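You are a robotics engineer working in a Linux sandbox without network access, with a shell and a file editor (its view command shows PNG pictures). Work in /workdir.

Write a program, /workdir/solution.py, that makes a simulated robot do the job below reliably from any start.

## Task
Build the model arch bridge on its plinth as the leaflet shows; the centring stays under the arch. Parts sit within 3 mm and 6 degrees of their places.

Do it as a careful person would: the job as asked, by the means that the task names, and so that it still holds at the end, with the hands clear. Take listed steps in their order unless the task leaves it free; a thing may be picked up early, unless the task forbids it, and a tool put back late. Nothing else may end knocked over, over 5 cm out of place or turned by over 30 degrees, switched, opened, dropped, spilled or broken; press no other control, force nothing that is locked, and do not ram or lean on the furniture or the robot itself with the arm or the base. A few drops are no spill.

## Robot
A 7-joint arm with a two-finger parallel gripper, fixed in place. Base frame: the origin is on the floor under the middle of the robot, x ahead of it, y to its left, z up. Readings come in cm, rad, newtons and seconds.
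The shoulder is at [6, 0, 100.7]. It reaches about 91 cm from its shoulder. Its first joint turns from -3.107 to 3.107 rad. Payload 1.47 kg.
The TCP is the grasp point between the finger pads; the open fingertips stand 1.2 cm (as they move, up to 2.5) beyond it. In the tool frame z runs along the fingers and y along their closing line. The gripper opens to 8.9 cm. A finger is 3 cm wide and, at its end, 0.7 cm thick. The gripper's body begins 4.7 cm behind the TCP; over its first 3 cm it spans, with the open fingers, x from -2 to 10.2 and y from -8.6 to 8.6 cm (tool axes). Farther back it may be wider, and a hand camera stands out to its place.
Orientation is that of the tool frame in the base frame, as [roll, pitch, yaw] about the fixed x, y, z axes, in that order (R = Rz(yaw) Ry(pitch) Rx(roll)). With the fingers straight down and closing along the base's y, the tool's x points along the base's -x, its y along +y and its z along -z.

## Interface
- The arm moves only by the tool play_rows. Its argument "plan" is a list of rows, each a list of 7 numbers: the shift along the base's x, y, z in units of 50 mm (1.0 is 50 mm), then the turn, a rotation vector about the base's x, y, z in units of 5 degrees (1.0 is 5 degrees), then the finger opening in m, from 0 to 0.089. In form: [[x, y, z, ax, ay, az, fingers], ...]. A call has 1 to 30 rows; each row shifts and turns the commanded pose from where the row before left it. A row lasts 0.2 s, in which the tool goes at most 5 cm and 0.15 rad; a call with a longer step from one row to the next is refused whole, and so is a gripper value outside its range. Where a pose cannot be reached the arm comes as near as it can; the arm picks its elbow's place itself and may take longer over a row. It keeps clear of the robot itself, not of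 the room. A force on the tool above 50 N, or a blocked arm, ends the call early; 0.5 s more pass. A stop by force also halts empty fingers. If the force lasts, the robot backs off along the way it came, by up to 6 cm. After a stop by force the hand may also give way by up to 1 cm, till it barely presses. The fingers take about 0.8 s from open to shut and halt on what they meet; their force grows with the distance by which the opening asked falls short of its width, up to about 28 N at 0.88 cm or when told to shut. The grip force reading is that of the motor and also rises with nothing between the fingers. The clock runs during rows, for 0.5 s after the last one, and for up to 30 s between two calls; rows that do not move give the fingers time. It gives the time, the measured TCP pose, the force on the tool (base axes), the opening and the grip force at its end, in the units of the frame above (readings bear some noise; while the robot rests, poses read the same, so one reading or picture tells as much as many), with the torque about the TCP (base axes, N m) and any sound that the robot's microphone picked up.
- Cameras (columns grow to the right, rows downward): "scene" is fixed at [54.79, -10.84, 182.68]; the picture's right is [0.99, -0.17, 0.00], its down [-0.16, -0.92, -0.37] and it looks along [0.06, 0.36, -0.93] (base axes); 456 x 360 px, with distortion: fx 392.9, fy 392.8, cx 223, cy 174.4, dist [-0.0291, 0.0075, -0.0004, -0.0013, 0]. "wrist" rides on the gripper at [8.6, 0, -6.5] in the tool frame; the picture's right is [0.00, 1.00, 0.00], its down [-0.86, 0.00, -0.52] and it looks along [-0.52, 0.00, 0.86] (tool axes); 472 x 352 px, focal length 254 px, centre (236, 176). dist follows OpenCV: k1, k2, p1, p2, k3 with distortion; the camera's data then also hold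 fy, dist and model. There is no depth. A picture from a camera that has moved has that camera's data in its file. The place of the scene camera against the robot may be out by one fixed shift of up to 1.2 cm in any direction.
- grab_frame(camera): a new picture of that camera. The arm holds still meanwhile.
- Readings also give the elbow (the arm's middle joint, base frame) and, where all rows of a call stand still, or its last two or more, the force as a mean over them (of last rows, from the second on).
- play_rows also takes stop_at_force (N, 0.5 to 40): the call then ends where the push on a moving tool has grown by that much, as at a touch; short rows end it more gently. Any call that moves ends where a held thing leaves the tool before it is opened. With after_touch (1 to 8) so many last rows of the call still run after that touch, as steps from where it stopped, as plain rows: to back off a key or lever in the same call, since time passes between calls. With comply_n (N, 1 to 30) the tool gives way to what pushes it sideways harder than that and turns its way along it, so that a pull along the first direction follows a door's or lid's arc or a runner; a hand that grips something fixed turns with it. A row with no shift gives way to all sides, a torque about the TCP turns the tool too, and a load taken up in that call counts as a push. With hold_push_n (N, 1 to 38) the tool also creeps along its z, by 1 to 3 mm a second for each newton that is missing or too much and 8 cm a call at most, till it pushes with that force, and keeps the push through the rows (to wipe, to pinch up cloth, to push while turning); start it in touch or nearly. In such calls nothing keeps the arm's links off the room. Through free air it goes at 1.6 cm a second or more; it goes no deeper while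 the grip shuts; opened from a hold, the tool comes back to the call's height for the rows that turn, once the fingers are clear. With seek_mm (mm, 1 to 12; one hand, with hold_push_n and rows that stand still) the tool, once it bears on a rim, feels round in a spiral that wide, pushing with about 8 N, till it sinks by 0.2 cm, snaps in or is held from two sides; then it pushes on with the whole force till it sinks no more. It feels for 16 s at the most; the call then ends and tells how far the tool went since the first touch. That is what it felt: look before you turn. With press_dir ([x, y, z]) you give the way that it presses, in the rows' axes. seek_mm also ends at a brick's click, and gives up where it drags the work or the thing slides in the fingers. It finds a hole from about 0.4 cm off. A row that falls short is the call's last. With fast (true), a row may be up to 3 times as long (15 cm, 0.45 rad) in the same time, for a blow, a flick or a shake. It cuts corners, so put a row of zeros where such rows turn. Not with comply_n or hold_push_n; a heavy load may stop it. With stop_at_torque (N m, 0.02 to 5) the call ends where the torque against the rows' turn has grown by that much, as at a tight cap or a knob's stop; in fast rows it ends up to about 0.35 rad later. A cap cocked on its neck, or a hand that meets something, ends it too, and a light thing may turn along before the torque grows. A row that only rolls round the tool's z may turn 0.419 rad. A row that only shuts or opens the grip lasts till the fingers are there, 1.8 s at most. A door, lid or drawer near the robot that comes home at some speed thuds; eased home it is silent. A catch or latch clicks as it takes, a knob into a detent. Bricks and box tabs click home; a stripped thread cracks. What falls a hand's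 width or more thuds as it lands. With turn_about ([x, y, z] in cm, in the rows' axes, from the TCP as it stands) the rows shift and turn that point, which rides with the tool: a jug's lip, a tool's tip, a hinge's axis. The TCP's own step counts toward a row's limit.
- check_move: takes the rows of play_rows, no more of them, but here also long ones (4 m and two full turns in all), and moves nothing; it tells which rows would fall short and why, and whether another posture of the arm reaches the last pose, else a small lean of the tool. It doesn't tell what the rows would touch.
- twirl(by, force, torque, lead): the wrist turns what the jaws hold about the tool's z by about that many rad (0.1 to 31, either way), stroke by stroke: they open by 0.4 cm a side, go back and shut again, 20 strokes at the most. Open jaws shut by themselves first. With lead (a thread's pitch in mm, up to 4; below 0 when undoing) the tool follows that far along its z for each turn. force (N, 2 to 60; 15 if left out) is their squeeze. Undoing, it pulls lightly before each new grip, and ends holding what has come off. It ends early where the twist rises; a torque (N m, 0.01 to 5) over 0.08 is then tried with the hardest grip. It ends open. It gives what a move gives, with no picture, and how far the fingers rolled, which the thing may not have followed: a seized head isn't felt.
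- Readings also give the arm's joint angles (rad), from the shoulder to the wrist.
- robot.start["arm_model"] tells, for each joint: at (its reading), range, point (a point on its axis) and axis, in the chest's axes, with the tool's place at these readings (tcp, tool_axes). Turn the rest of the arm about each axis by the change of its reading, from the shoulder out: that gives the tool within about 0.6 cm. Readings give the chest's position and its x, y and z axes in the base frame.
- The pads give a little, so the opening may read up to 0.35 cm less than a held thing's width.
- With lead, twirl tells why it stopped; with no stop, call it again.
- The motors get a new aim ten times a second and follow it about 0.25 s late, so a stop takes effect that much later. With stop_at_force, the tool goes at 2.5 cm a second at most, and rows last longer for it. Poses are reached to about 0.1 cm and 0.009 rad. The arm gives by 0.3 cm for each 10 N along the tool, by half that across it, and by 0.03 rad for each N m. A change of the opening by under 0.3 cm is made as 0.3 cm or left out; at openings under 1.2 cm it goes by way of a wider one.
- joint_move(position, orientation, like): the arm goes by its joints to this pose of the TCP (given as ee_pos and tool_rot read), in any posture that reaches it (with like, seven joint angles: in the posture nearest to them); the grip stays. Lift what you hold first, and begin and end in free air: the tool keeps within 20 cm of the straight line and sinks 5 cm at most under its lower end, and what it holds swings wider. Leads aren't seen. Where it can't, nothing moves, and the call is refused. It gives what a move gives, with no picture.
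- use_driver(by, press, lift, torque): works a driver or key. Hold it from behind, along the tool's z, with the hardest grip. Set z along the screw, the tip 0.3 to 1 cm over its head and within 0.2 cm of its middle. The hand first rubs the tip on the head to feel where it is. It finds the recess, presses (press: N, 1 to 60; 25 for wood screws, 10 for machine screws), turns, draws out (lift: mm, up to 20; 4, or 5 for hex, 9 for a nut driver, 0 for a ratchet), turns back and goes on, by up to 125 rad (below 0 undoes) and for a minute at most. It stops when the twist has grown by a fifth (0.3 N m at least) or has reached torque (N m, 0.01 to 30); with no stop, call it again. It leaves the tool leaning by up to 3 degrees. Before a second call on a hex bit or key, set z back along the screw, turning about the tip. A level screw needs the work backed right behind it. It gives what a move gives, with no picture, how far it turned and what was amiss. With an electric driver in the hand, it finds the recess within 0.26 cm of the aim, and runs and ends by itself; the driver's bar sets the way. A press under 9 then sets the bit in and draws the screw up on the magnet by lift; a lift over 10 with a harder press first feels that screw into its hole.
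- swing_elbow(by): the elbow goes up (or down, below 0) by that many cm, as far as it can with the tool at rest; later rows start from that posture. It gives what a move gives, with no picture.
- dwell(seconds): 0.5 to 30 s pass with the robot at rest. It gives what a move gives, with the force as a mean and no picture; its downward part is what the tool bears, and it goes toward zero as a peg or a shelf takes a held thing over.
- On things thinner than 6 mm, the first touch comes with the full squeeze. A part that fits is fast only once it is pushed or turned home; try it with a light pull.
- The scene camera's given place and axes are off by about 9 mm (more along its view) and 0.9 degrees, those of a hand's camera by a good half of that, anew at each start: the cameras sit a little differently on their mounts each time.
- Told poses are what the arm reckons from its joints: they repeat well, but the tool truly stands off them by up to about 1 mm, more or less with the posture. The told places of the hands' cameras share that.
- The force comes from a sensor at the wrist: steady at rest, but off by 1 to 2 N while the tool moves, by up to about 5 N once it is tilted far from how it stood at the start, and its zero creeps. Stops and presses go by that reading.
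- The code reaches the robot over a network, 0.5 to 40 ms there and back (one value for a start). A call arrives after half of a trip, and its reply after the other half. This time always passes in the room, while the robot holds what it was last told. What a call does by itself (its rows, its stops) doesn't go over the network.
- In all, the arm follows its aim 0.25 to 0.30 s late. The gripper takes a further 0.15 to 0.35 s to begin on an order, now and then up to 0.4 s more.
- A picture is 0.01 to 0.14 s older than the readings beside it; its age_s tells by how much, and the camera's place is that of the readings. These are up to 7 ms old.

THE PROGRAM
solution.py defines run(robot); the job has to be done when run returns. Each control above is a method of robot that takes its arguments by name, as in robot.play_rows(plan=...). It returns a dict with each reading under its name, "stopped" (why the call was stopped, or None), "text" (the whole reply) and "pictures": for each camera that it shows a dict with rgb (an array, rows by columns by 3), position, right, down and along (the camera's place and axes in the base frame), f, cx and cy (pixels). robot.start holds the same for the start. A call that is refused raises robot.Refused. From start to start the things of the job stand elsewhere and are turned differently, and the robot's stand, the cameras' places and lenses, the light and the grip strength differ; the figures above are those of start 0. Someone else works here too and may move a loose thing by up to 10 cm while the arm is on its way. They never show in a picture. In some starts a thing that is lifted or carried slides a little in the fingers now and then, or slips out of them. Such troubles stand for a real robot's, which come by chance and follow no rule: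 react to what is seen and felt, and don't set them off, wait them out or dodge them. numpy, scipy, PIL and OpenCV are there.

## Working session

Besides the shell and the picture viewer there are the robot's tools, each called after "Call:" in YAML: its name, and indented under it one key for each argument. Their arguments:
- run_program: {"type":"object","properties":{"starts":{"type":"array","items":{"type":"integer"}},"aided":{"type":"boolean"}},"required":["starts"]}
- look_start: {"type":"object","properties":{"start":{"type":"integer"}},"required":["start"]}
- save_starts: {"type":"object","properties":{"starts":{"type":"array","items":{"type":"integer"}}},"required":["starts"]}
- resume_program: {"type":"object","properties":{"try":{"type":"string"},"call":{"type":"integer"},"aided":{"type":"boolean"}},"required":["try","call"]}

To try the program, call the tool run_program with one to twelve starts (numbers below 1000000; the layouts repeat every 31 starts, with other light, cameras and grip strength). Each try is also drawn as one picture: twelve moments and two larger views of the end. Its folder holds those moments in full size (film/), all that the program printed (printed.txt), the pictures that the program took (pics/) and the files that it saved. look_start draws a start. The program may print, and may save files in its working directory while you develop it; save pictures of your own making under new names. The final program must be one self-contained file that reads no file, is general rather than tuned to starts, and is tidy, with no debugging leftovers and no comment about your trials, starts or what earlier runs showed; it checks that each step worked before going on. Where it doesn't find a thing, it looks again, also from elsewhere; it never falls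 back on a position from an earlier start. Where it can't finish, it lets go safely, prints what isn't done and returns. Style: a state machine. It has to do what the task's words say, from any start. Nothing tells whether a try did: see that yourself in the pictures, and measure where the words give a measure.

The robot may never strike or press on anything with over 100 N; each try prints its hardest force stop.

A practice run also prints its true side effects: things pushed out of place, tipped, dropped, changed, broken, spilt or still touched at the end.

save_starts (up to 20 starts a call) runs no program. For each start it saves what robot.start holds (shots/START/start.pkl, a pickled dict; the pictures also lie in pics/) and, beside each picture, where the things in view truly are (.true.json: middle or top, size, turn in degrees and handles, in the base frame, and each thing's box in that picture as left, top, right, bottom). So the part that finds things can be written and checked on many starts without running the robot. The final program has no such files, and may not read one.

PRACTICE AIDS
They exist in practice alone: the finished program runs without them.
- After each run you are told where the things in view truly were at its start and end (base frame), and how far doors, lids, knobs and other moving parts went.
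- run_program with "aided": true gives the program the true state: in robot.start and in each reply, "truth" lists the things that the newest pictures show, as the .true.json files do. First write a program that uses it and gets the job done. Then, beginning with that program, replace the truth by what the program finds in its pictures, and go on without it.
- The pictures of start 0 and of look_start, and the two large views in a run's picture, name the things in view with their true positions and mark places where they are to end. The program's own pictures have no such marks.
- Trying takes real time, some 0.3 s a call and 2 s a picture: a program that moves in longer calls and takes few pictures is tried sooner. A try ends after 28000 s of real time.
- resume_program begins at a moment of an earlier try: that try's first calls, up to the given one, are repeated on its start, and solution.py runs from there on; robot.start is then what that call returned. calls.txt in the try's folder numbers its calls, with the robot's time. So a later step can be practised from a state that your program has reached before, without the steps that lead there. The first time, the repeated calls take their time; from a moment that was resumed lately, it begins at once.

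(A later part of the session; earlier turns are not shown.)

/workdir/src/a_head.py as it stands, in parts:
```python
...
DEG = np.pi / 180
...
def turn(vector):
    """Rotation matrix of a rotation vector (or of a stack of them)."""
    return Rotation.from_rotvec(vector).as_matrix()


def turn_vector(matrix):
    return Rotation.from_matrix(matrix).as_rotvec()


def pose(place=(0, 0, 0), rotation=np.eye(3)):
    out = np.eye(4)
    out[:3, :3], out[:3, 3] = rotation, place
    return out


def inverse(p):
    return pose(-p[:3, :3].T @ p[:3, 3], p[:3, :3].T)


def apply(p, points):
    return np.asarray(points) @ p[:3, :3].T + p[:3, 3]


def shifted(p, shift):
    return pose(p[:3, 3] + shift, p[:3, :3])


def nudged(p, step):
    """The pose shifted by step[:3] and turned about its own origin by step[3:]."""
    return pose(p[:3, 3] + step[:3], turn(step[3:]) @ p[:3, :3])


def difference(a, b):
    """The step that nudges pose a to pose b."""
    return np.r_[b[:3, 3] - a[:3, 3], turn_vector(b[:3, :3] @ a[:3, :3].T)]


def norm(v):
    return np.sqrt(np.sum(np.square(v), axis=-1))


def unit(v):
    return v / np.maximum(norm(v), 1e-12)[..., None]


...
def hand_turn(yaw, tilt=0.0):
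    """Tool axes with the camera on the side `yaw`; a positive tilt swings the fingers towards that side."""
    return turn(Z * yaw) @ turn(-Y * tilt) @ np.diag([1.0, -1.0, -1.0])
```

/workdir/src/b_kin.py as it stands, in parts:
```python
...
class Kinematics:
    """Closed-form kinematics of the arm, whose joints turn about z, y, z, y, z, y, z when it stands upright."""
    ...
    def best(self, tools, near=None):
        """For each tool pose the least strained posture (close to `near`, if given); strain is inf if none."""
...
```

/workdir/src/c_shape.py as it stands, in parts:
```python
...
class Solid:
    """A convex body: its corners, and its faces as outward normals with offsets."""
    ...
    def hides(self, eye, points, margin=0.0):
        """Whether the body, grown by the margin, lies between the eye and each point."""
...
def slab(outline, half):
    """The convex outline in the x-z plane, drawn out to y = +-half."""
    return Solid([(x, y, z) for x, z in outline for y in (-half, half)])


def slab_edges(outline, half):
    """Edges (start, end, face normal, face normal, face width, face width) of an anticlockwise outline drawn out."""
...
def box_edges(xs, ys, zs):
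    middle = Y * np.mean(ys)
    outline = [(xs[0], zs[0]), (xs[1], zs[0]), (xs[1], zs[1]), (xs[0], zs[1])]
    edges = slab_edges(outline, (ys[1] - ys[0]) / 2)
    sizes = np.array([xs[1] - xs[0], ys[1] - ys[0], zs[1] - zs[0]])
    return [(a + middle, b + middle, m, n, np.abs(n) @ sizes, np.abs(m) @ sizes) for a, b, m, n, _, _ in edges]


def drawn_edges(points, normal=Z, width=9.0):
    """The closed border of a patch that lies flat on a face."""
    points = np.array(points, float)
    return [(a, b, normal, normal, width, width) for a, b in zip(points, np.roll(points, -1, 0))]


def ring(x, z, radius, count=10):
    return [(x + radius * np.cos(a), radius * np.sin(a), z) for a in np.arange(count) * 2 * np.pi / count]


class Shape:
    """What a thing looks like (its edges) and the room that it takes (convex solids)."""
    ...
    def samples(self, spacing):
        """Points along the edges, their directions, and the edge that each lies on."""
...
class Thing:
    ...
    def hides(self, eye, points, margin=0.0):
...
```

View /workdir/v/a.png

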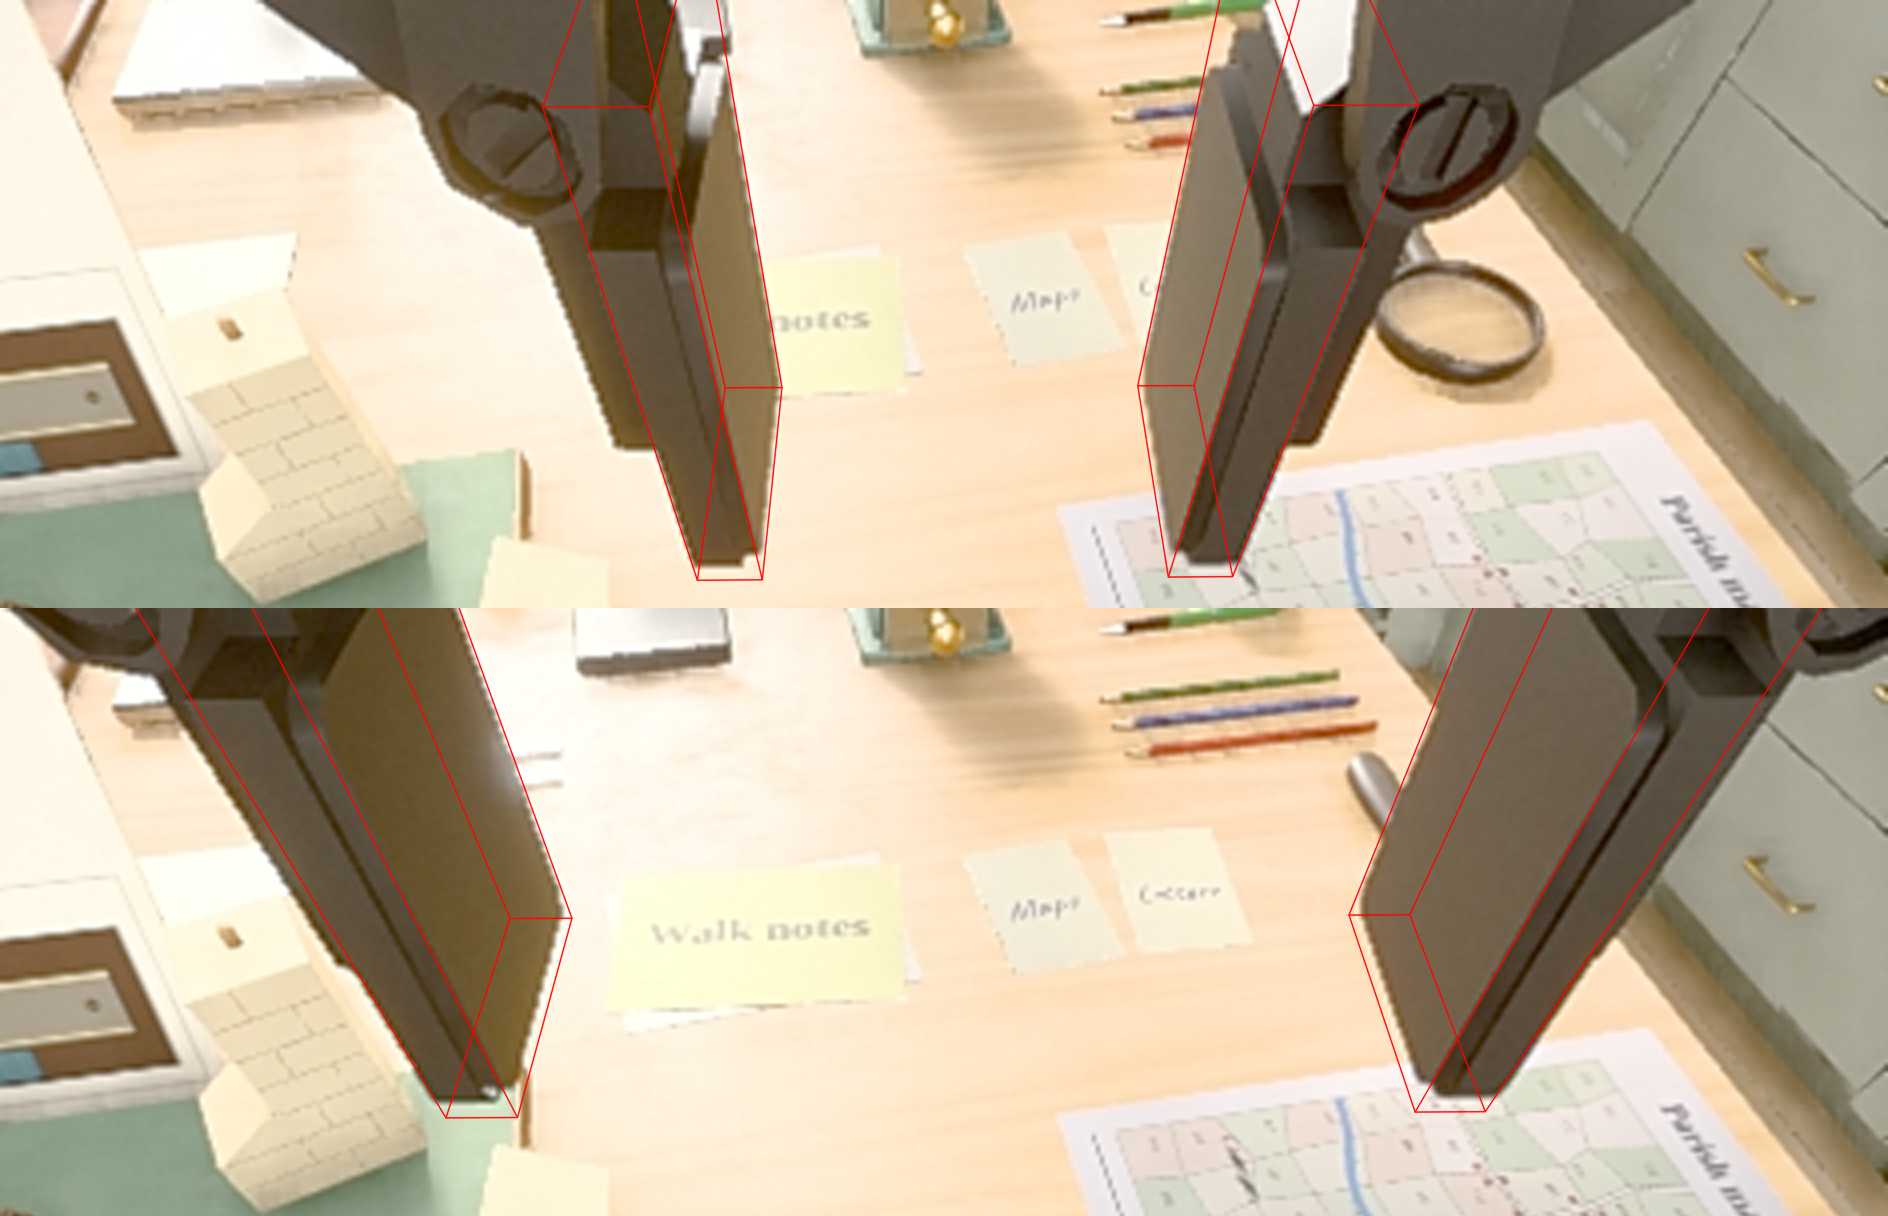

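```bash
cd /workdir && python3 - <<'E'
import pickle
exec(open('src/a_head.py').read())
np.set_printoptions(precision=4,suppress=True,linewidth=150)
CAM=pose((8.6,0,-6.5),np.array([[0,1,0],[-0.8556,0,-0.5178],[-0.5178,0,0.8556]]).T)
D=[]
for s in range(40):
    r=pickle.load(open(f'shots/{s}/start.pkl','rb'));p=r['pictures']['wrist']
    T=pose(r['ee_pos'],Rotation.from_euler('xyz',r['tool_rot']).as_matrix())
    D.append(difference(CAM,inverse(T)@pose(p['position'],np.array([p['right'],p['down'],p['along']]).T)))
print(np.mean(D,0),np.std(D,0))
E
cat > exp2.py <<'E'
import pickle,time
CAM=pose((8.6,0,-6.5),np.array([[0,1,0],[-0.8556,0,-0.5178],[-0.5178,0,0.8556]]).T)
def run(robot):
    np.set_printoptions(precision=3,suppress=True,linewidth=150)
    kin=Kinematics(robot.start); st={'r':robot.start}; shots=[]
    def now():
        r=st['r']; return pose(r['ee_pos'],Rotation.from_euler('xyz',r['tool_rot']).as_matrix())
    def jm(T):
        q,s=kin.best(T,np.array(st['r']['joint angles']))
        if not np.isfinite(s[0]): print('no ik'); return False
        try: st['r']=robot.joint_move(position=list(T[:3,3]),orientation=list(Rotation.from_matrix(T[:3,:3]).as_euler('xyz')),like=list(q[0]))
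        except robot.Refused as e: print('refused',e); return False
        return True
    def step(d,g=0.089,n=None,**k):
        n=n or int(max(norm(d[:3])/4,norm(d[3:])/0.12))+1
        st['r']=robot.play_rows(plan=[list(d[:3]/n/5)+list(d[3:]/n/5/DEG)+[g]]*n,**k)
    def rep(tag,T): print('%-8s'%tag,(difference(T,now())*[10,10,10,1000,1000,1000]).round(1),st['r']['ft_force'])
    T=pose((60,22,100),hand_turn(135*DEG))
    jm(T);rep('jm',T)
    st['r']=robot.dwell(seconds=0.5);rep('dwell',T)
    st['r']=robot.dwell(seconds=1);rep('dwell',T)
    for i in range(2): step(np.zeros(6));rep('zero',T)
    for i in range(5): step(difference(now(),T));rep('corr',T)
    for i in range(5):
        T=shifted(T,-Z*1.0);step(np.r_[0,0,-1.,0,0,0]);rep('down1',T)
    for i in range(4): step(difference(now(),T));rep('corr',T)
    for i in range(4):
        T=shifted(T,-Z*0.5);step(difference(now(),T),n=2,stop_at_force=4);rep('dcorr',T)
    for i in range(6):
        T=shifted(T,X*0.03);step(np.r_[0.03,0,0,0,0,0]);rep('x.3mm',T)
    for i in range(5):
        T=nudged(T,np.r_[0,0,0,0,0,0.002]);step(np.r_[0,0,0,0,0,0.002]);rep('rz2',T)
    for i in range(5):
        T=nudged(T,np.r_[0,0,0,0.002,0,0]);step(np.r_[0,0,0,0.002,0,0]);rep('rx2',T)
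    step(np.r_[0,0,20,0,0,0.])
    print(robot.check_move(plan=[[10,0,0,0,0,0,.089],[-20,0,0,0,0,0,.089]]))
    sc=robot.start['pictures']['scene']
    for R in (np.array([-sc['down'],-sc['along'],sc['right']]).T,np.array([-sc['along'],sc['down'],sc['right']]).T):
        R=R*[1,np.linalg.det(R),1];R=turn(turn_vector(R))
        if jm(pose(sc['position']+42*sc['along']+8*sc['right'],R)):
            for g in (0.044,0.089):
                step(np.zeros(6),g,5)
                shots.append(dict(pic=robot.grab_frame(camera='scene')['pictures']['scene'],tool=now(),g=g,q=st['r']['joint angles']))
    pickle.dump(shots,open('shots.pkl','wb'))
E
cat src/a_head.py src/b_kin.py exp2.py > solution.py
```

```text
[ 0.032  -0.0042  0.0098 -0.0002  0.0008  0.0002] [0.0182 0.0186 0.0137 0.0011 0.0012 0.0009]
```

Call:
run_program:
  starts: [0]
  aided: true

```text
start 0: the program ran to its end; ended at 48 s after 51 calls; force stops 0; side effects: none; picture: runs/006_start0/film.png
truly, at the start (base frame, cm): bridge pier middle [49.1, 52.0, 86.8], turned 135.0 degrees; bridge pier middle [95.7, 7.9, 86.2], turned 149.0 degrees; arch centring middle [42.9, 44.5, 84.7], turned 125.0 degrees; arch stone middle [33.4, 37.1, 82.9], turned 38.0 degrees; arch stone middle [41.4, 34.3, 82.9], turned -48.0 degrees; arch stone middle [67.7, 3.5, 82.9], turned 69.0 degrees; arch stone middle [76.0, 8.0, 82.9], turned 126.0 degrees; keystone middle [84.4, 5.0, 83.1], turned 133.0 degrees; roadway middle [55.5, 19.4, 82.4], turned -44.0 degrees
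truly, at the end (base frame, cm): bridge pier middle [49.1, 52.0, 86.8], turned 135.0 degrees; bridge pier middle [95.7, 7.9, 86.2], turned 149.0 degrees; arch centring middle [42.9, 44.5, 84.7], turned 125.0 degrees; arch stone middle [67.7, 3.5, 82.9], turned 69.0 degrees; arch stone middle [76.0, 8.0, 82.9], turned 126.0 degrees; keystone middle [84.4, 5.0, 83.1], turned 133.0 degrees; roadway middle [55.5, 19.4, 82.4], turned -44.0 degrees
2 -0.3  0.  -1.7 -8.2 -2.2] [0.5, 0.1, -0.1]
rz2      [ 0.2 -0.2  0.  -0.9 -8.9  3.8] [0.4, 0.0, 0.0]
rz2      [ 0.2 -0.3  0.  -0.9 -8.9  1.8] [0.4, 0.2, -0.1]
rz2      [ 0.2 -0.3  0.  -0.9 -8.9 -0.2] [0.4, 0.3, 0.0]
rz2      [ 0.2 -0.3  0.  -0.9 -8.9 -2.2] [0.2, 0.1, 0.0]
rx2      [ 0.2 -0.3  0.  -2.9 -8.9 -2.2] [0.3, 0.2, 0.0]
rx2      [ 0.2 -0.3  0.  -4.9 -8.9 -2.2] [0.3, 0.2, 0.0]
rx2      [ 0.2 -0.3  0.  -6.9 -8.9 -2.2] [0.4, 0.1, 0.0]
rx2      [ 0.2 -0.2  0.  -8.9 -8.9 -2.2] [0.4, 0.2, 0.0]
rx2      [  0.1  -0.4  -0.1  -2.4 -10.2  -1.2] [0.1, 0.3, -0.1]
{'stopped': None, 'text': 'would fall short: row 1, 2 (row 1: the arm is stretched; short by 47.1 cm and 0.0 rad; another posture of the arm reaches the last pose)', 'would fall short': 'row 1, 2 (row 1: the arm is stretched; short by 47.1 cm and 0.0 rad; another posture of the arm reaches the last pose)', 'truth': [{'name': 'bridge pier', 'centre': [49.1, 52.0, 86.8], 'size': [7.0, 4.4, 10.6], 'yaw': 135.0, 'tilt': 0, 'foot_top_z': [81.5, 92.1]}, {'name': 'bridge pier', 'centre': [95.7, 7.9, 86.2], 'size': [7.0, 4.4, 10.6], 'yaw': 149.0, 'tilt': 18, 'foot_top_z': [80.0, 92.5]}, {'name': 'arch centring', 'centre': [42.9, 44.5, 84.7], 'size': [12.9, 4.4, 6.3], 'yaw': 125.0, 'tilt': 0, 'foot_top_z': [81.5, 87.8]}, {'name': 'arch stone', 'centre': [33.4, 37.1, 82.9], 'size': [4.3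, 4.4, 2.7], 'yaw': 38.0, 'tilt': 0, 'foot_top_z': [81.5, 84.2]}, {'name': 'arch stone', 'centre': [41.4, 34.3, 82.9], 'size': [4.3, 4.4, 2.7], 'yaw': -48.0, 'tilt': 0, 'foot_top_z': [81.5, 84.2]}, {'name': 'arch stone', 'centre': [67.7, 3.5, 82.9], 'size': [4.3, 4.4, 2.7], 'yaw': 69.0, 'tilt': 0, 'foot_top_z': [81.5, 84.2]}, {'name': 'arch stone', 'centre': [76.0, 8.0, 82.9], 'size': [4.3, 4.4, 2.7], 'yaw': 126.0, 'tilt': 0, 'foot_top_z': [81.5, 84.2]}, {'name': 'keystone', 'centre': [84.4, 5.0, 83.1], 'size': [4.5, 4.4, 3.2], 'yaw': 133.0, 'tilt': 0, 'foot_top_z': [81.5, 84.7]}, {'name': 'roadway', 'centre': [55.5, 19.4, 82.4], 'size': [27.0, 4.4, 1.9], 'yaw': -44.0, 'tilt': 0, 'foot_top_z': [81.5, 83.4]}, {'name': 'bridge plinth', 'centre': [64.7, 28.6, 82.3], 'size': [31.0, 10.0, 1.7], 'yaw': -45.0, 'tilt': 0, 'foot_top_z': [81.5, 83.2]}, {'name': 'model board', 'centre': [62.6, 26.5, 80.7], 'size': [68.0, 29.0, 1.5], 'yaw': -45.0, 'tilt': 0, 'foot_top_z': [80.0, 81.5]}, {'name': 'bridge leaflet', 'centre': [80.2, 44.2, 93.3], 'size': [42.0, 19.3, 26.5], 'yaw': -45.0, 'tilt': 0, 'foot_top_z': [80.0, 106.5]}], 'pictures': {}}
```

```bash
cd /workdir && head -38 runs/006_start0/printed.txt | cut -c1-120; cp runs/006_start0/shots.pkl data/hand.pkl; python3 - <<'E'
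import pickle,cv2,numpy as np
S=pickle.load(open('data/hand.pkl','rb'));print(len(S))
a=[cv2.resize(s['pic']['rgb'][40:320,:,::-1],None,fx=2,fy=2,interpolation=cv2.INTER_CUBIC) for s in S]
cv2.imwrite('v/a.png',np.vstack([np.hstack(a[i:i+2]) for i in range(0,len(a),2)]))
E
```

```text
jm       [ 0.5 -0.8 -1.  -1.1  1.1  1.8] [-0.3, 0.1, 0.2]
dwell    [-0.3  0.4 -0.4  0.4 -0.4 -0.2] [0.4, -0.2, -0.2]
dwell    [-0.3  0.4 -0.4  0.4 -0.4 -0.2] [0.5, -0.2, -0.2]
zero     [-0.3  0.4 -0.4  0.4 -0.4 -0.2] [0.5, 0.0, -0.1]
zero     [-0.3  0.4 -0.4  0.4 -0.4 -0.2] [0.4, -0.1, -0.1]
corr     [ 0.8 -0.8  0.9  0.4 -0.4 -0.2] [0.3, 0.2, -0.1]
corr     [ 0.   0.5 -0.3 -1.1  1.1 -0.2] [0.4, 0.2, 0.0]
corr     [ 0.1  0.4 -0.1  0.4 -0.4 -0.2] [0.3, 0.0, 0.0]
corr     [-0.3 -0.7 -0.1  0.4 -0.4 -0.2] [0.2, 0.1, -0.1]
corr     [-0.1  0.4 -0.2  0.4 -0.4 -0.2] [0.3, 0.4, -0.3]
down1    [ 0.   0.3  0.   0.4 -0.4 -0.2] [0.6, 0.4, 0.1]
down1    [-0.2  0.3  0.2  0.4 -0.4 -0.2] [0.6, 0.1, 0.5]
down1    [-0.3  0.1  0.3  0.3  2.5 -0.2] [0.8, 0.2, 0.3]
down1    [-0.4  0.   0.4  0.4 -0.4 -0.2] [0.7, 0.4, 0.2]
down1    [-0.2  0.1  0.6  0.4 -0.4 -0.2] [0.6, 0.4, 0.3]
corr     [-0.5  0.1 -1.   0.4 -0.4 -0.2] [0.4, 0.2, 0.0]
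corr     [ 0.4 -0.1 -0.1  0.4 -0.4 -0.2] [0.1, 0.4, -0.1]
corr     [ 0.4  0.   0.   0.4 -0.4 -0.2] [0.2, 0.3, 0.0]
corr     [-0.7  0.2  0.3  0.4 -0.4 -0.2] [0.3, 0.4, -0.1]
dcorr    [ 0.3  0.  -0.4  0.3  2.5 -0.2] [0.5, -0.1, -0.1]
dcorr    [ 0.3  0.2  0.3  0.3  2.5 -0.2] [0.3, -0.3, 0.0]
dcorr    [-0.5 -0.1  0.2  0.3  2.5 -0.2] [0.3, 0.0, 0.2]
dcorr    [-0.3 -0.1 -0.1 -1.7 -8.2 -0.2] [0.5, 0.4, 0.0]
x.3mm    [-0.6  0.   0.1 -1.7 -8.2 -0.2] [0.3, 0.4, 0.2]
x.3mm    [ 0.6 -0.1 -0.1 -1.7 -8.2 -0.2] [0.4, 0.3, -0.1]
x.3mm    [ 0.2 -0.1 -0.2 -1.7 -8.2 -0.2] [0.4, 0.2, -0.1]
x.3mm    [-0.1 -0.1 -0.2 -1.7 -8.2 -0.2] [0.4, 0.3, 0.0]
x.3mm    [-0.4 -0.1 -0.2 -1.7 -8.2 -0.2] [0.4, 0.2, 0.1]
x.3mm    [ 0.3 -0.3  0.1 -1.7 -8.2 -0.2] [0.5, 0.2, -0.1]
rz2      [ 0.2 -0.3  0.  -1.7 -8.2 -2.2] [0.5, 0.1, -0.1]
rz2      [ 0.2 -0.2  0.  -0.9 -8.9  3.8] [0.4, 0.0, 0.0]
rz2      [ 0.2 -0.3  0.  -0.9 -8.9  1.8] [0.4, 0.2, -0.1]
rz2      [ 0.2 -0.3  0.  -0.9 -8.9 -0.2] [0.4, 0.3, 0.0]
rz2      [ 0.2 -0.3  0.  -0.9 -8.9 -2.2] [0.2, 0.1, 0.0]
rx2      [ 0.2 -0.3  0.  -2.9 -8.9 -2.2] [0.3, 0.2, 0.0]
rx2      [ 0.2 -0.3  0.  -4.9 -8.9 -2.2] [0.3, 0.2, 0.0]
rx2      [ 0.2 -0.3  0.  -6.9 -8.9 -2.2] [0.4, 0.1, 0.0]
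rx2      [ 0.2 -0.2  0.  -8.9 -8.9 -2.2] [0.4, 0.2, 0.0]
4
```

View /workdir/v/a.png

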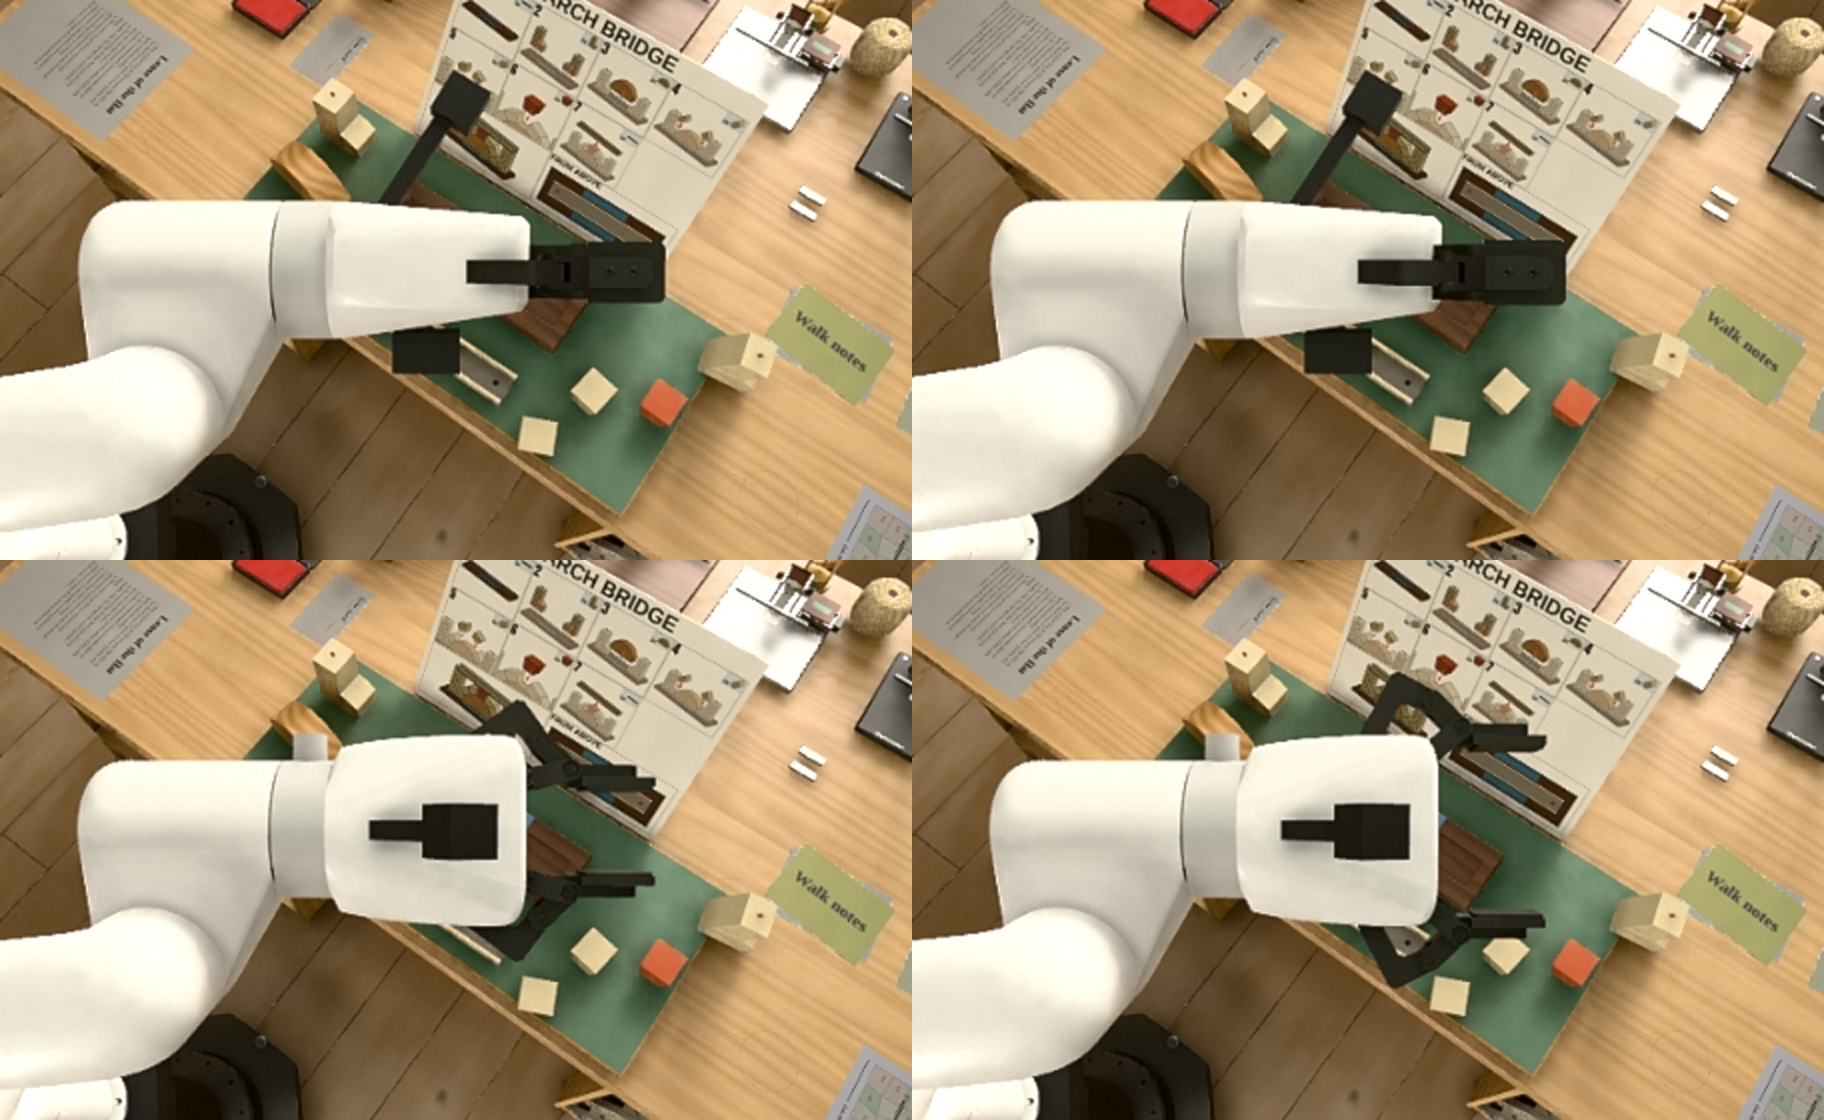

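```bash
cd /workdir && cat > exp3.py <<'E'
import pickle,time
def run(robot):
    kin=Kinematics(robot.start); st={'r':robot.start}; shots=[]
    def now():
        r=st['r']; return pose(r['ee_pos'],Rotation.from_euler('xyz',r['tool_rot']).as_matrix())
    def jm(T):
        q,s=kin.best(T,np.array(st['r']['joint angles']))
        st['r']=robot.joint_move(position=list(T[:3,3]),orientation=list(Rotation.from_matrix(T[:3,:3]).as_euler('xyz')),like=list(q[0]))
    def step(d,g=0.089,n=None,**k):
        n=n or int(max(norm(d[:3])/4,norm(d[3:])/0.12))+1
        st['r']=robot.play_rows(plan=[list(d[:3]/n/5)+list(d[3:]/n/5/DEG)+[g]]*n,**k)
    def shot(tag):
        shots.append(dict(tag=tag,pic=robot.grab_frame(camera='wrist')['pictures']['wrist'],tool=now(),cmd=T,q=st['r']['joint angles'],g=8.9))
    T=pose((61,-2,97),hand_turn(90*DEG))
    jm(shifted(T,Z*5));jm(T);shot('jm');shot('again')
    st['r']=robot.dwell(seconds=0.5);shot('dwell')
    for tag,d,n in (('x',[.03,0,0,0,0,0],6),('rz',[0,0,0,0,0,.002],6),('ry',[0,0,0,0,.002,0],6),('z',[0,0,-1,0,0,0],4),('y',[0,2,0,0,0,0],1),('y',[0,-2,0,0,0,0],1),('y',[0,-.05,0,0,0,0],4),('big',[0,0,3,0,0,.2],1),('big',[0,0,-3,0,0,-.2],1)):
        for i in range(n):
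            T=nudged(T,np.array(d,float));step(np.array(d,float));shot(tag)
    st['r']=robot.dwell(seconds=0.5);shot('dwell')
    pickle.dump(shots,open('shots.pkl','wb'))
E
cat src/a_head.py src/b_kin.py exp3.py > solution.py
cat > src/d_kit.py <<'E'

# ---------------------------------------------------------------- the kit

HALF = 2.2                    # half the width of every part
WEDGE = 24 * DEG              # the angle that one stone spans
INNER, OUTER, KEY_OUTER = 7.5, 10.3, 10.8
FLOOR = 1.2                   # the floor of the plinth's pocket, over the board
RAIL = 1.7                    # the top of the rails round that pocket
ARCH_CENTRE = -1.0            # over the pocket's floor
PIER_TOP, PEG_TOP, PEG_X = 9.8, 10.6, 11.5
PIER_X = 10.0                 # from the middle of the bridge to a pier's origin
DESK = -1.5                   # the desk's top, over the board
BOARD_X, BOARD_Y = (-34.0, 34.0), (-17.5, 11.5)
WATER_X, WATER_Y = 6.04, (2.41, 4.71)


def on_arch(radius, angle):
    return radius * np.sin(angle), ARCH_CENTRE + radius * np.cos(angle)


def stone_shape(name, outer):
    """The origin is the middle of the narrow face, on which the stone stands."""
    low, high = INNER * np.sin(WEDGE / 2), outer * np.sin(WEDGE / 2)
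    height = (outer - INNER) * np.cos(WEDGE / 2)
    outline = [(-low, 0), (low, 0), (high, height), (-high, height)]
    return Shape(name, [slab(outline, HALF)], slab_edges(outline, HALF))


def pier_shape():
    """The origin is the middle of the foot; the seat for the arch faces -x."""
    nose, seat = (np.subtract(on_arch(r, 2.5 * WEDGE), (PIER_X, 0)) for r in (INNER, OUTER))
    inside, outside = seat[0] + 0.5, -nose[0]
    outline = [(nose[0], 0), (outside, 0), (outside, PIER_TOP), (inside, PIER_TOP), (inside, seat[1]), seat, nose]
    peg = PEG_X - PIER_X
    solids = [box((inside, outside), (-HALF, HALF), (0, PIER_TOP)),
              slab([outline[0], (inside + 1, 0), (inside + 1, seat[1]), seat, nose], HALF),
              box((peg - 0.3, peg + 0.3), (-0.3, 0.3), (PIER_TOP - 1, PEG_TOP))]
    return Shape("pier", solids, distinct(slab_edges(outline, HALF)))


def centring_shape():
    right = [(6.45, 0), (6.45, 2.78), on_arch(INNER, 1.5 * WEDGE), on_arch(INNER, 0.5 * WEDGE)]
    outline = right + [(-x, z) for x, z in right[::-1]]
    return Shape("centring", [slab(outline, HALF)], distinct(slab_edges(outline, HALF)))


def roadway_shape():
    ends, deck = (-13.5, 13.5), 0.7
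    boxes = [(ends, (-HALF, HALF), (0, deck)), (ends, (-HALF, -1.7), (deck, 1.9)), (ends, (1.7, HALF), (deck, 1.9))]
    edges = [edge for sizes in boxes for edge in box_edges(*sizes)]
    for x in (-PEG_X, PEG_X):
        edges += drawn_edges(ring(x, deck, 0.35, 8))
    return Shape("roadway", [box(*sizes) for sizes in boxes], edges)


def plinth_shape():
    def frame(x, ys, z):
        return [(-x, ys[0], z), (x, ys[0], z), (x, ys[1], z), (-x, ys[1], z)]

    edges = [e for e in box_edges((-15.46, 15.46), (-4.97, 4.97), (0, FLOOR)) if e[0][2] + e[1][2] == 0]
    edges += drawn_edges(frame(15.28, (-4.74, 4.74), RAIL))
    solids = [box((-15.4, 15.4), (-4.9, 4.9), (0, FLOOR))]
    for side in (-1, 1):
        edges += drawn_edges(frame(WATER_X, np.multiply(WATER_Y, side), RAIL))
        solids += [box((-15.2, 15.2), (2.28 * side, 4.7 * side), (0, RAIL)),
                   box((13.58 * side, 15.2 * side), (-4.7, 4.7), (0, RAIL))]
    return Shape("plinth", solids, edges)


def distinct(edges):
    """Without the shallow creases, which hardly show."""
    return [edge for edge in edges if np.dot(edge[2], edge[3]) < 0.8]


def plain(name, *solids):
    """A shape that is kept clear of, but not looked for."""
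    return Shape(name, list(solids), drawn_edges(solids[0].corners[:2]))


STONE, KEYSTONE = stone_shape("arch stone", OUTER), stone_shape("keystone", KEY_OUTER)
PIER, CENTRING, ROADWAY, PLINTH = pier_shape(), centring_shape(), roadway_shape(), plinth_shape()
KIT = {PIER: 2, CENTRING: 1, STONE: 4, KEYSTONE: 1, ROADWAY: 1}
BOARD = plain("board", box(BOARD_X, BOARD_Y, (-9, 0)))
LEAFLET = plain("leaflet", Solid([(x, y, z) for x in (-21, 21) for y, z in ((12.0, DESK), (32, DESK), (20.6, 25.2),
                                                                           (22, 25.2))]))

E
cat > src/e_see.py <<'E'

# ---------------------------------------------------------------- measuring in the hand camera's pictures

CAMERA = pose((8.63, 0, -6.49), np.array([[0, 1, 0], [-0.8556, 0, -0.5177], [-0.5177, 0, 0.8556]]).T)


def fingertip(opening):
    """How far the fingertips stand beyond the TCP; they swing on links."""
    return np.sqrt(5.5 ** 2 - (opening / 2 - 0.9) ** 2) - 3.0


def finger_solids(opening):
    tip, solids = fingertip(opening), []
    for side in (-1, 1):
        for x, (near, far), (back, front) in ((1.5, (0, 0.7), (4.5, 0)), (1.0, (0.5, 1.1), (4.5, 0.5)),
                                              (1.7, (0.3, 2.2), (6.5, 3.9)), (1.3, (1.0, 4.4), (9.0, 5.6))):
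            solids.append(box((-x, x), (side * (opening / 2 + near), side * (opening / 2 + far)),
                              (tip - back, tip - front)))
    return solids


class Mount:
    """How the hand camera truly sits, as a correction to its told pose, and how well that is known."""

    def __init__(self):
        self.correction = np.eye(4)
        self.certainty = np.diag(1 / np.repeat([0.5, 0.015], 3) ** 2)


class View:
    """One picture of the hand camera."""

    def __init__(self, picture, opening, mount):
        axes = np.array([picture["right"], picture["down"], picture["along"]], float).T
        self.told, self.mount = pose(picture["position"], turn(turn_vector(axes))), mount
        self.tool = self.told @ inverse(CAMERA)
        self.slack = np.zeros(6)
        self.focal, self.centre = picture["f"], np.array([picture["cx"] - 0.5, picture["cy"] - 0.5])
        self.colour = cv2.GaussianBlur(np.asarray(picture["rgb"], np.float32), (0, 0), 0.7)
        self.size = np.array(self.colour.shape[1::-1])
        self.slope_x, self.slope_y = cv2.Scharr(self.colour, -1, 1, 0) / 32, cv2.Scharr(self.colour, -1, 0, 1) / 32
        self.free = np.ones(self.colour.shape[:2], np.uint8)
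        for solid in finger_solids(opening):
            outline = self.project(apply(self.tool, solid.corners))[0].clip(-2000, 2000).round().astype(np.int32)
            cv2.fillConvexPoly(self.free, cv2.convexHull(outline), 0)
        self.free = cv2.erode(self.free, np.ones((7, 7), np.uint8), borderValue=0)

    @property
    def camera(self):
        return nudged(self.told @ self.mount.correction, self.slack)

    def project(self, points):
        """Pixels and depths."""
        local = apply(inverse(self.camera), points)
        return local[..., :2] / np.maximum(local[..., 2:], 0.5) * self.focal + self.centre, local[..., 2]

    def shows(self, pixels, depths):
        """Whether the points lie in the picture, clear of the fingers."""
        at = np.clip(np.round(pixels).astype(int), 0, self.size - 1)
        return (self.free[at[..., 1], at[..., 0]] > 0) & (depths > 3)

    @staticmethod
    def read(image, pixels):
        flat = pixels.reshape(len(pixels), -1, 2).astype(np.float32)
        values = cv2.remap(image, flat, None, cv2.INTER_CUBIC, borderMode=cv2.BORDER_REPLICATE)
        return values.reshape(pixels.shape[:-1] + image.shape[2:])


class Marks:
    """Points on the edges of a thing that one view should show, each matched with the nearest edge that it does."""

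    def __init__(self, thing, view, others, reach):
        shape, eye = thing.shape, view.camera[:3, 3]
        scale = view.focal / norm(thing.middle - eye)
        local, along, edge = shape.samples(5 / scale)
        points = apply(thing.at, local)
        towards = unit(apply(inverse(thing.at), eye) - local)
        wide_a = np.sum(shape.normal_a[edge] * towards, 1) * shape.width_a[edge] * scale
        wide_b = np.sum(shape.normal_b[edge] * towards, 1) * shape.width_b[edge] * scale
        sliver = ((wide_a > 0) & (wide_a < 2.5)) | ((wide_b > 0) & (wide_b < 2.5))
        pixels, depths = view.project(points)
        tangents = view.project(points + 0.01 * along @ thing.at[:3, :3].T)[0] - pixels
        keep = (np.maximum(wide_a, wide_b) > 0) & ~(sliver & (np.minimum(wide_a, wide_b) > 0))
        keep &= view.shows(pixels, depths) & (norm(tangents) > 0.003 * scale)
        for other in [thing] + [o for o in others if o is not thing]:
            keep[keep] = ~other.hides(eye, points[keep], -0.03 if other is thing else 0.05)
        self.thing, self.view, self.local, self.pixels = thing, view, local[keep], pixels[keep]
        self.outline = (np.minimum(wide_a, wide_b) <= 0)[keep]
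        tangents = unit(tangents[keep])
        self.normals = tangents[:, ::-1] * [1, -1]
        self.offsets, self.contrast = self.search(tangents, reach) if keep.any() else (np.zeros(0), np.zeros(0))
        self.weights = np.clip((self.contrast - 1.5) / 8, 0, 1) * np.where(sliver[keep], 0.3, 1)

    def search(self, tangents, reach):
        """How far along its normal each point finds an edge of the right direction, and that edge's contrast."""
        step = 0.5 if reach < 5 else 1.0
        offsets = np.arange(-reach - step, reach + 1.5 * step, step)
        grid = (self.pixels[:, None, None] + offsets[:, None, None] * self.normals[:, None, None]
                + np.array([-2.0, 0, 2.0])[:, None] * tangents[:, None, None])
        gx, gy = View.read(self.view.slope_x, grid).mean(2), View.read(self.view.slope_y, grid).mean(2)
        across = norm(gx * self.normals[:, None, :1] + gy * self.normals[:, None, 1:])
        along = norm(gx * tangents[:, None, :1] + gy * tangents[:, None, 1:])
        before, peak, after = across[:, :-2], across[:, 1:-1], across[:, 2:]
        contrast = np.maximum(peak - 1.5 * along[:, 1:-1], 0) * (peak >= before) * (peak > after)
        rows = np.arange(len(peak))
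        best = np.argmax(np.minimum(contrast, 25) * np.exp(-0.7 * (offsets[1:-1] / reach) ** 2), 1)
        before, peak, after = before[rows, best], peak[rows, best], after[rows, best]
        fine = np.clip(0.5 * (before - after) / np.minimum(before - 2 * peak + after, -1e-6), -0.5, 0.5)
        return offsets[1:-1][best] + step * fine, contrast[rows, best]

    def linearised(self):
        """The misses in pixels, and how they grow as the thing or the camera is nudged."""
        camera, points = self.view.camera, apply(self.thing.at, self.local)
        pixels, depths = self.view.project(points)
        slant = np.sum(self.normals * (pixels - self.view.centre), 1)
        rate = np.c_[self.normals * self.view.focal, -slant] / depths[:, None] @ camera[:3, :3].T
        misses = np.sum((pixels - self.pixels) * self.normals, 1) - self.offsets
        return (misses, np.c_[rate, np.cross(points - self.thing.at[:3, 3], rate)],
                -np.c_[rate, np.cross(points - camera[:3, 3], rate)])


EDGE_NOISE = 0.7              # pixels, allowing for neighbouring marks that err alike
ARM_NOISE = np.repeat([0.04, 0.0015], 3)


def fit(things, views, others=(), reaches=(5, 3, 2, 1.5), spread=(2.0, 0.5), slack=None, calibrate=False):
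    """Moves the things till their edges lie on those in the views.

    `spread` is how far (cm, rad) each is expected to be from where it starts.  With `slack` the single views
    may be out by that much, and with `calibrate` the camera's mount is fitted too.
    """
    mount, count = views[0].mount, 6 * len(things)
    first = [thing.at for thing in things]
    first_mount = mount.correction
    spread = np.repeat(spread, 3) if len(spread) == 2 else np.asarray(spread)
    prior = np.diag(np.r_[np.tile(spread ** -2.0, len(things)), np.full(6, 1e12),
                          np.tile((1e-6 * ARM_NOISE if slack is None else slack) ** -2.0, len(views))])
    if calibrate:
        prior[count:count + 6, count:count + 6] = mount.certainty
    for reach in reaches:
        marks = [(i, k, Marks(thing, view, list(things) + list(others), reach))
                 for i, thing in enumerate(things) for k, view in enumerate(views)]
        for softness in (reach, reach / 2, max(reach / 4, 0.4)):
            drift = np.concatenate([difference(a, thing.at) for a, thing in zip(first, things)]
                                   + [difference(np.eye(4), inverse(first_mount) @ mount.correction)]
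                                   + [view.slack for view in views])
            matrix, pull = prior.copy(), -prior @ drift
            for i, k, m in marks:
                misses, by_thing, by_camera = m.linearised()
                by_mount = (by_camera.reshape(-1, 2, 3) @ m.view.camera[:3, :3]).reshape(-1, 6)
                rates = np.c_[by_thing, by_mount, by_camera]
                weights = m.weights / (1 + (misses / softness) ** 2) / EDGE_NOISE ** 2
                at = np.r_[6 * i:6 * i + 6, count:count + 6, count + 6 + 6 * k:count + 12 + 6 * k]
                matrix[np.ix_(at, at)] += rates.T @ (rates * weights[:, None])
                pull[at] -= rates.T @ (weights * misses)
            steps = np.linalg.solve(matrix, pull).reshape(-1, 6)
            for thing, step in zip(things, steps):
                thing.at = nudged(thing.at, step)
            if calibrate:
                mount.correction = mount.correction @ nudged(np.eye(4), steps[len(things)])
            for view, step in zip(views, steps[len(things) + 1:]):
                view.slack = view.slack + step
    return np.sqrt(np.diag(np.linalg.inv(matrix))).reshape(-1, 6)


def agreement(thing, views, others=()):
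    """The share of the thing's expected edge that the views show, and how many marks that share rests on."""
    found = total = count = 0.0
    for view in views:
        marks = Marks(thing, view, others, 2.0)
        share = np.where(marks.outline, 1.0, 0.5)
        found += np.sum(share * np.clip((marks.contrast - 1) / 2.5, 0, 1) * np.exp(-(marks.offsets / 1.2) ** 2))
        total, count = total + share.sum(), count + len(share)
    return found / max(total, 1.0), count

E
```

```text
(no output)
```

Call:
run_program:
  starts: [1]
  aided: true

```text
start 1: the program ran to its end; ended at 30 s after 68 calls; force stops 0; side effects: none; picture: runs/007_start1/film.png
truly, at the start (base frame, cm): bridge pier middle [68.3, 19.9, 86.8], turned -90.0 degrees; bridge pier middle [68.4, -26.8, 86.8], turned -70.0 degrees; arch centring middle [58.0, 25.1, 84.7], turned -101.0 degrees; arch stone middle [45.5, 28.0, 82.9], turned -17.0 degrees; arch stone middle [50.2, 17.3, 82.9], turned -12.0 degrees; arch stone middle [55.8, -33.9, 82.9], turned 0.0 degrees; arch stone middle [62.1, -35.9, 82.3], turned 178.0 degrees; keystone middle [57.5, -21.2, 83.1], turned -74.0 degrees; roadway middle [48.0, -0.5, 82.4], turned -89.0 degrees; model board middle [58.0, -0.5, 80.7], turned -90.0 degrees; bridge plinth middle [61.0, -0.5, 82.3], turned -90.0 degrees
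truly, at the end (base frame, cm): bridge pier middle [68.3, 19.9, 86.8], turned -90.0 degrees; bridge pier middle [68.4, -26.8, 86.8], turned -70.0 degrees; arch centring middle [58.0, 25.1, 84.7], turned -101.0 degrees; arch stone middle [45.5, 28.0, 82.9], turned -17.0 degrees; arch stone middle [50.2, 17.3, 82.9], turned -12.0 degrees; arch stone middle [55.8, -33.9, 82.9], turned 0.0 degrees; arch stone middle [62.1, -35.9, 82.3], turned 178.0 degrees; keystone middle [57.5, -21.2, 83.1], turned -74.0 degrees; roadway middle [48.0, -0.5, 82.4], turned -89.0 degrees; bridge plinth middle [61.0, -0.5, 82.3], turned -90.0 degrees; model board middle [58.0, -0.5, 80.7], turned -90.0 degrees; bridge leaflet middle [83.0, -0.5, 93.3], turned -90.0 degrees
```

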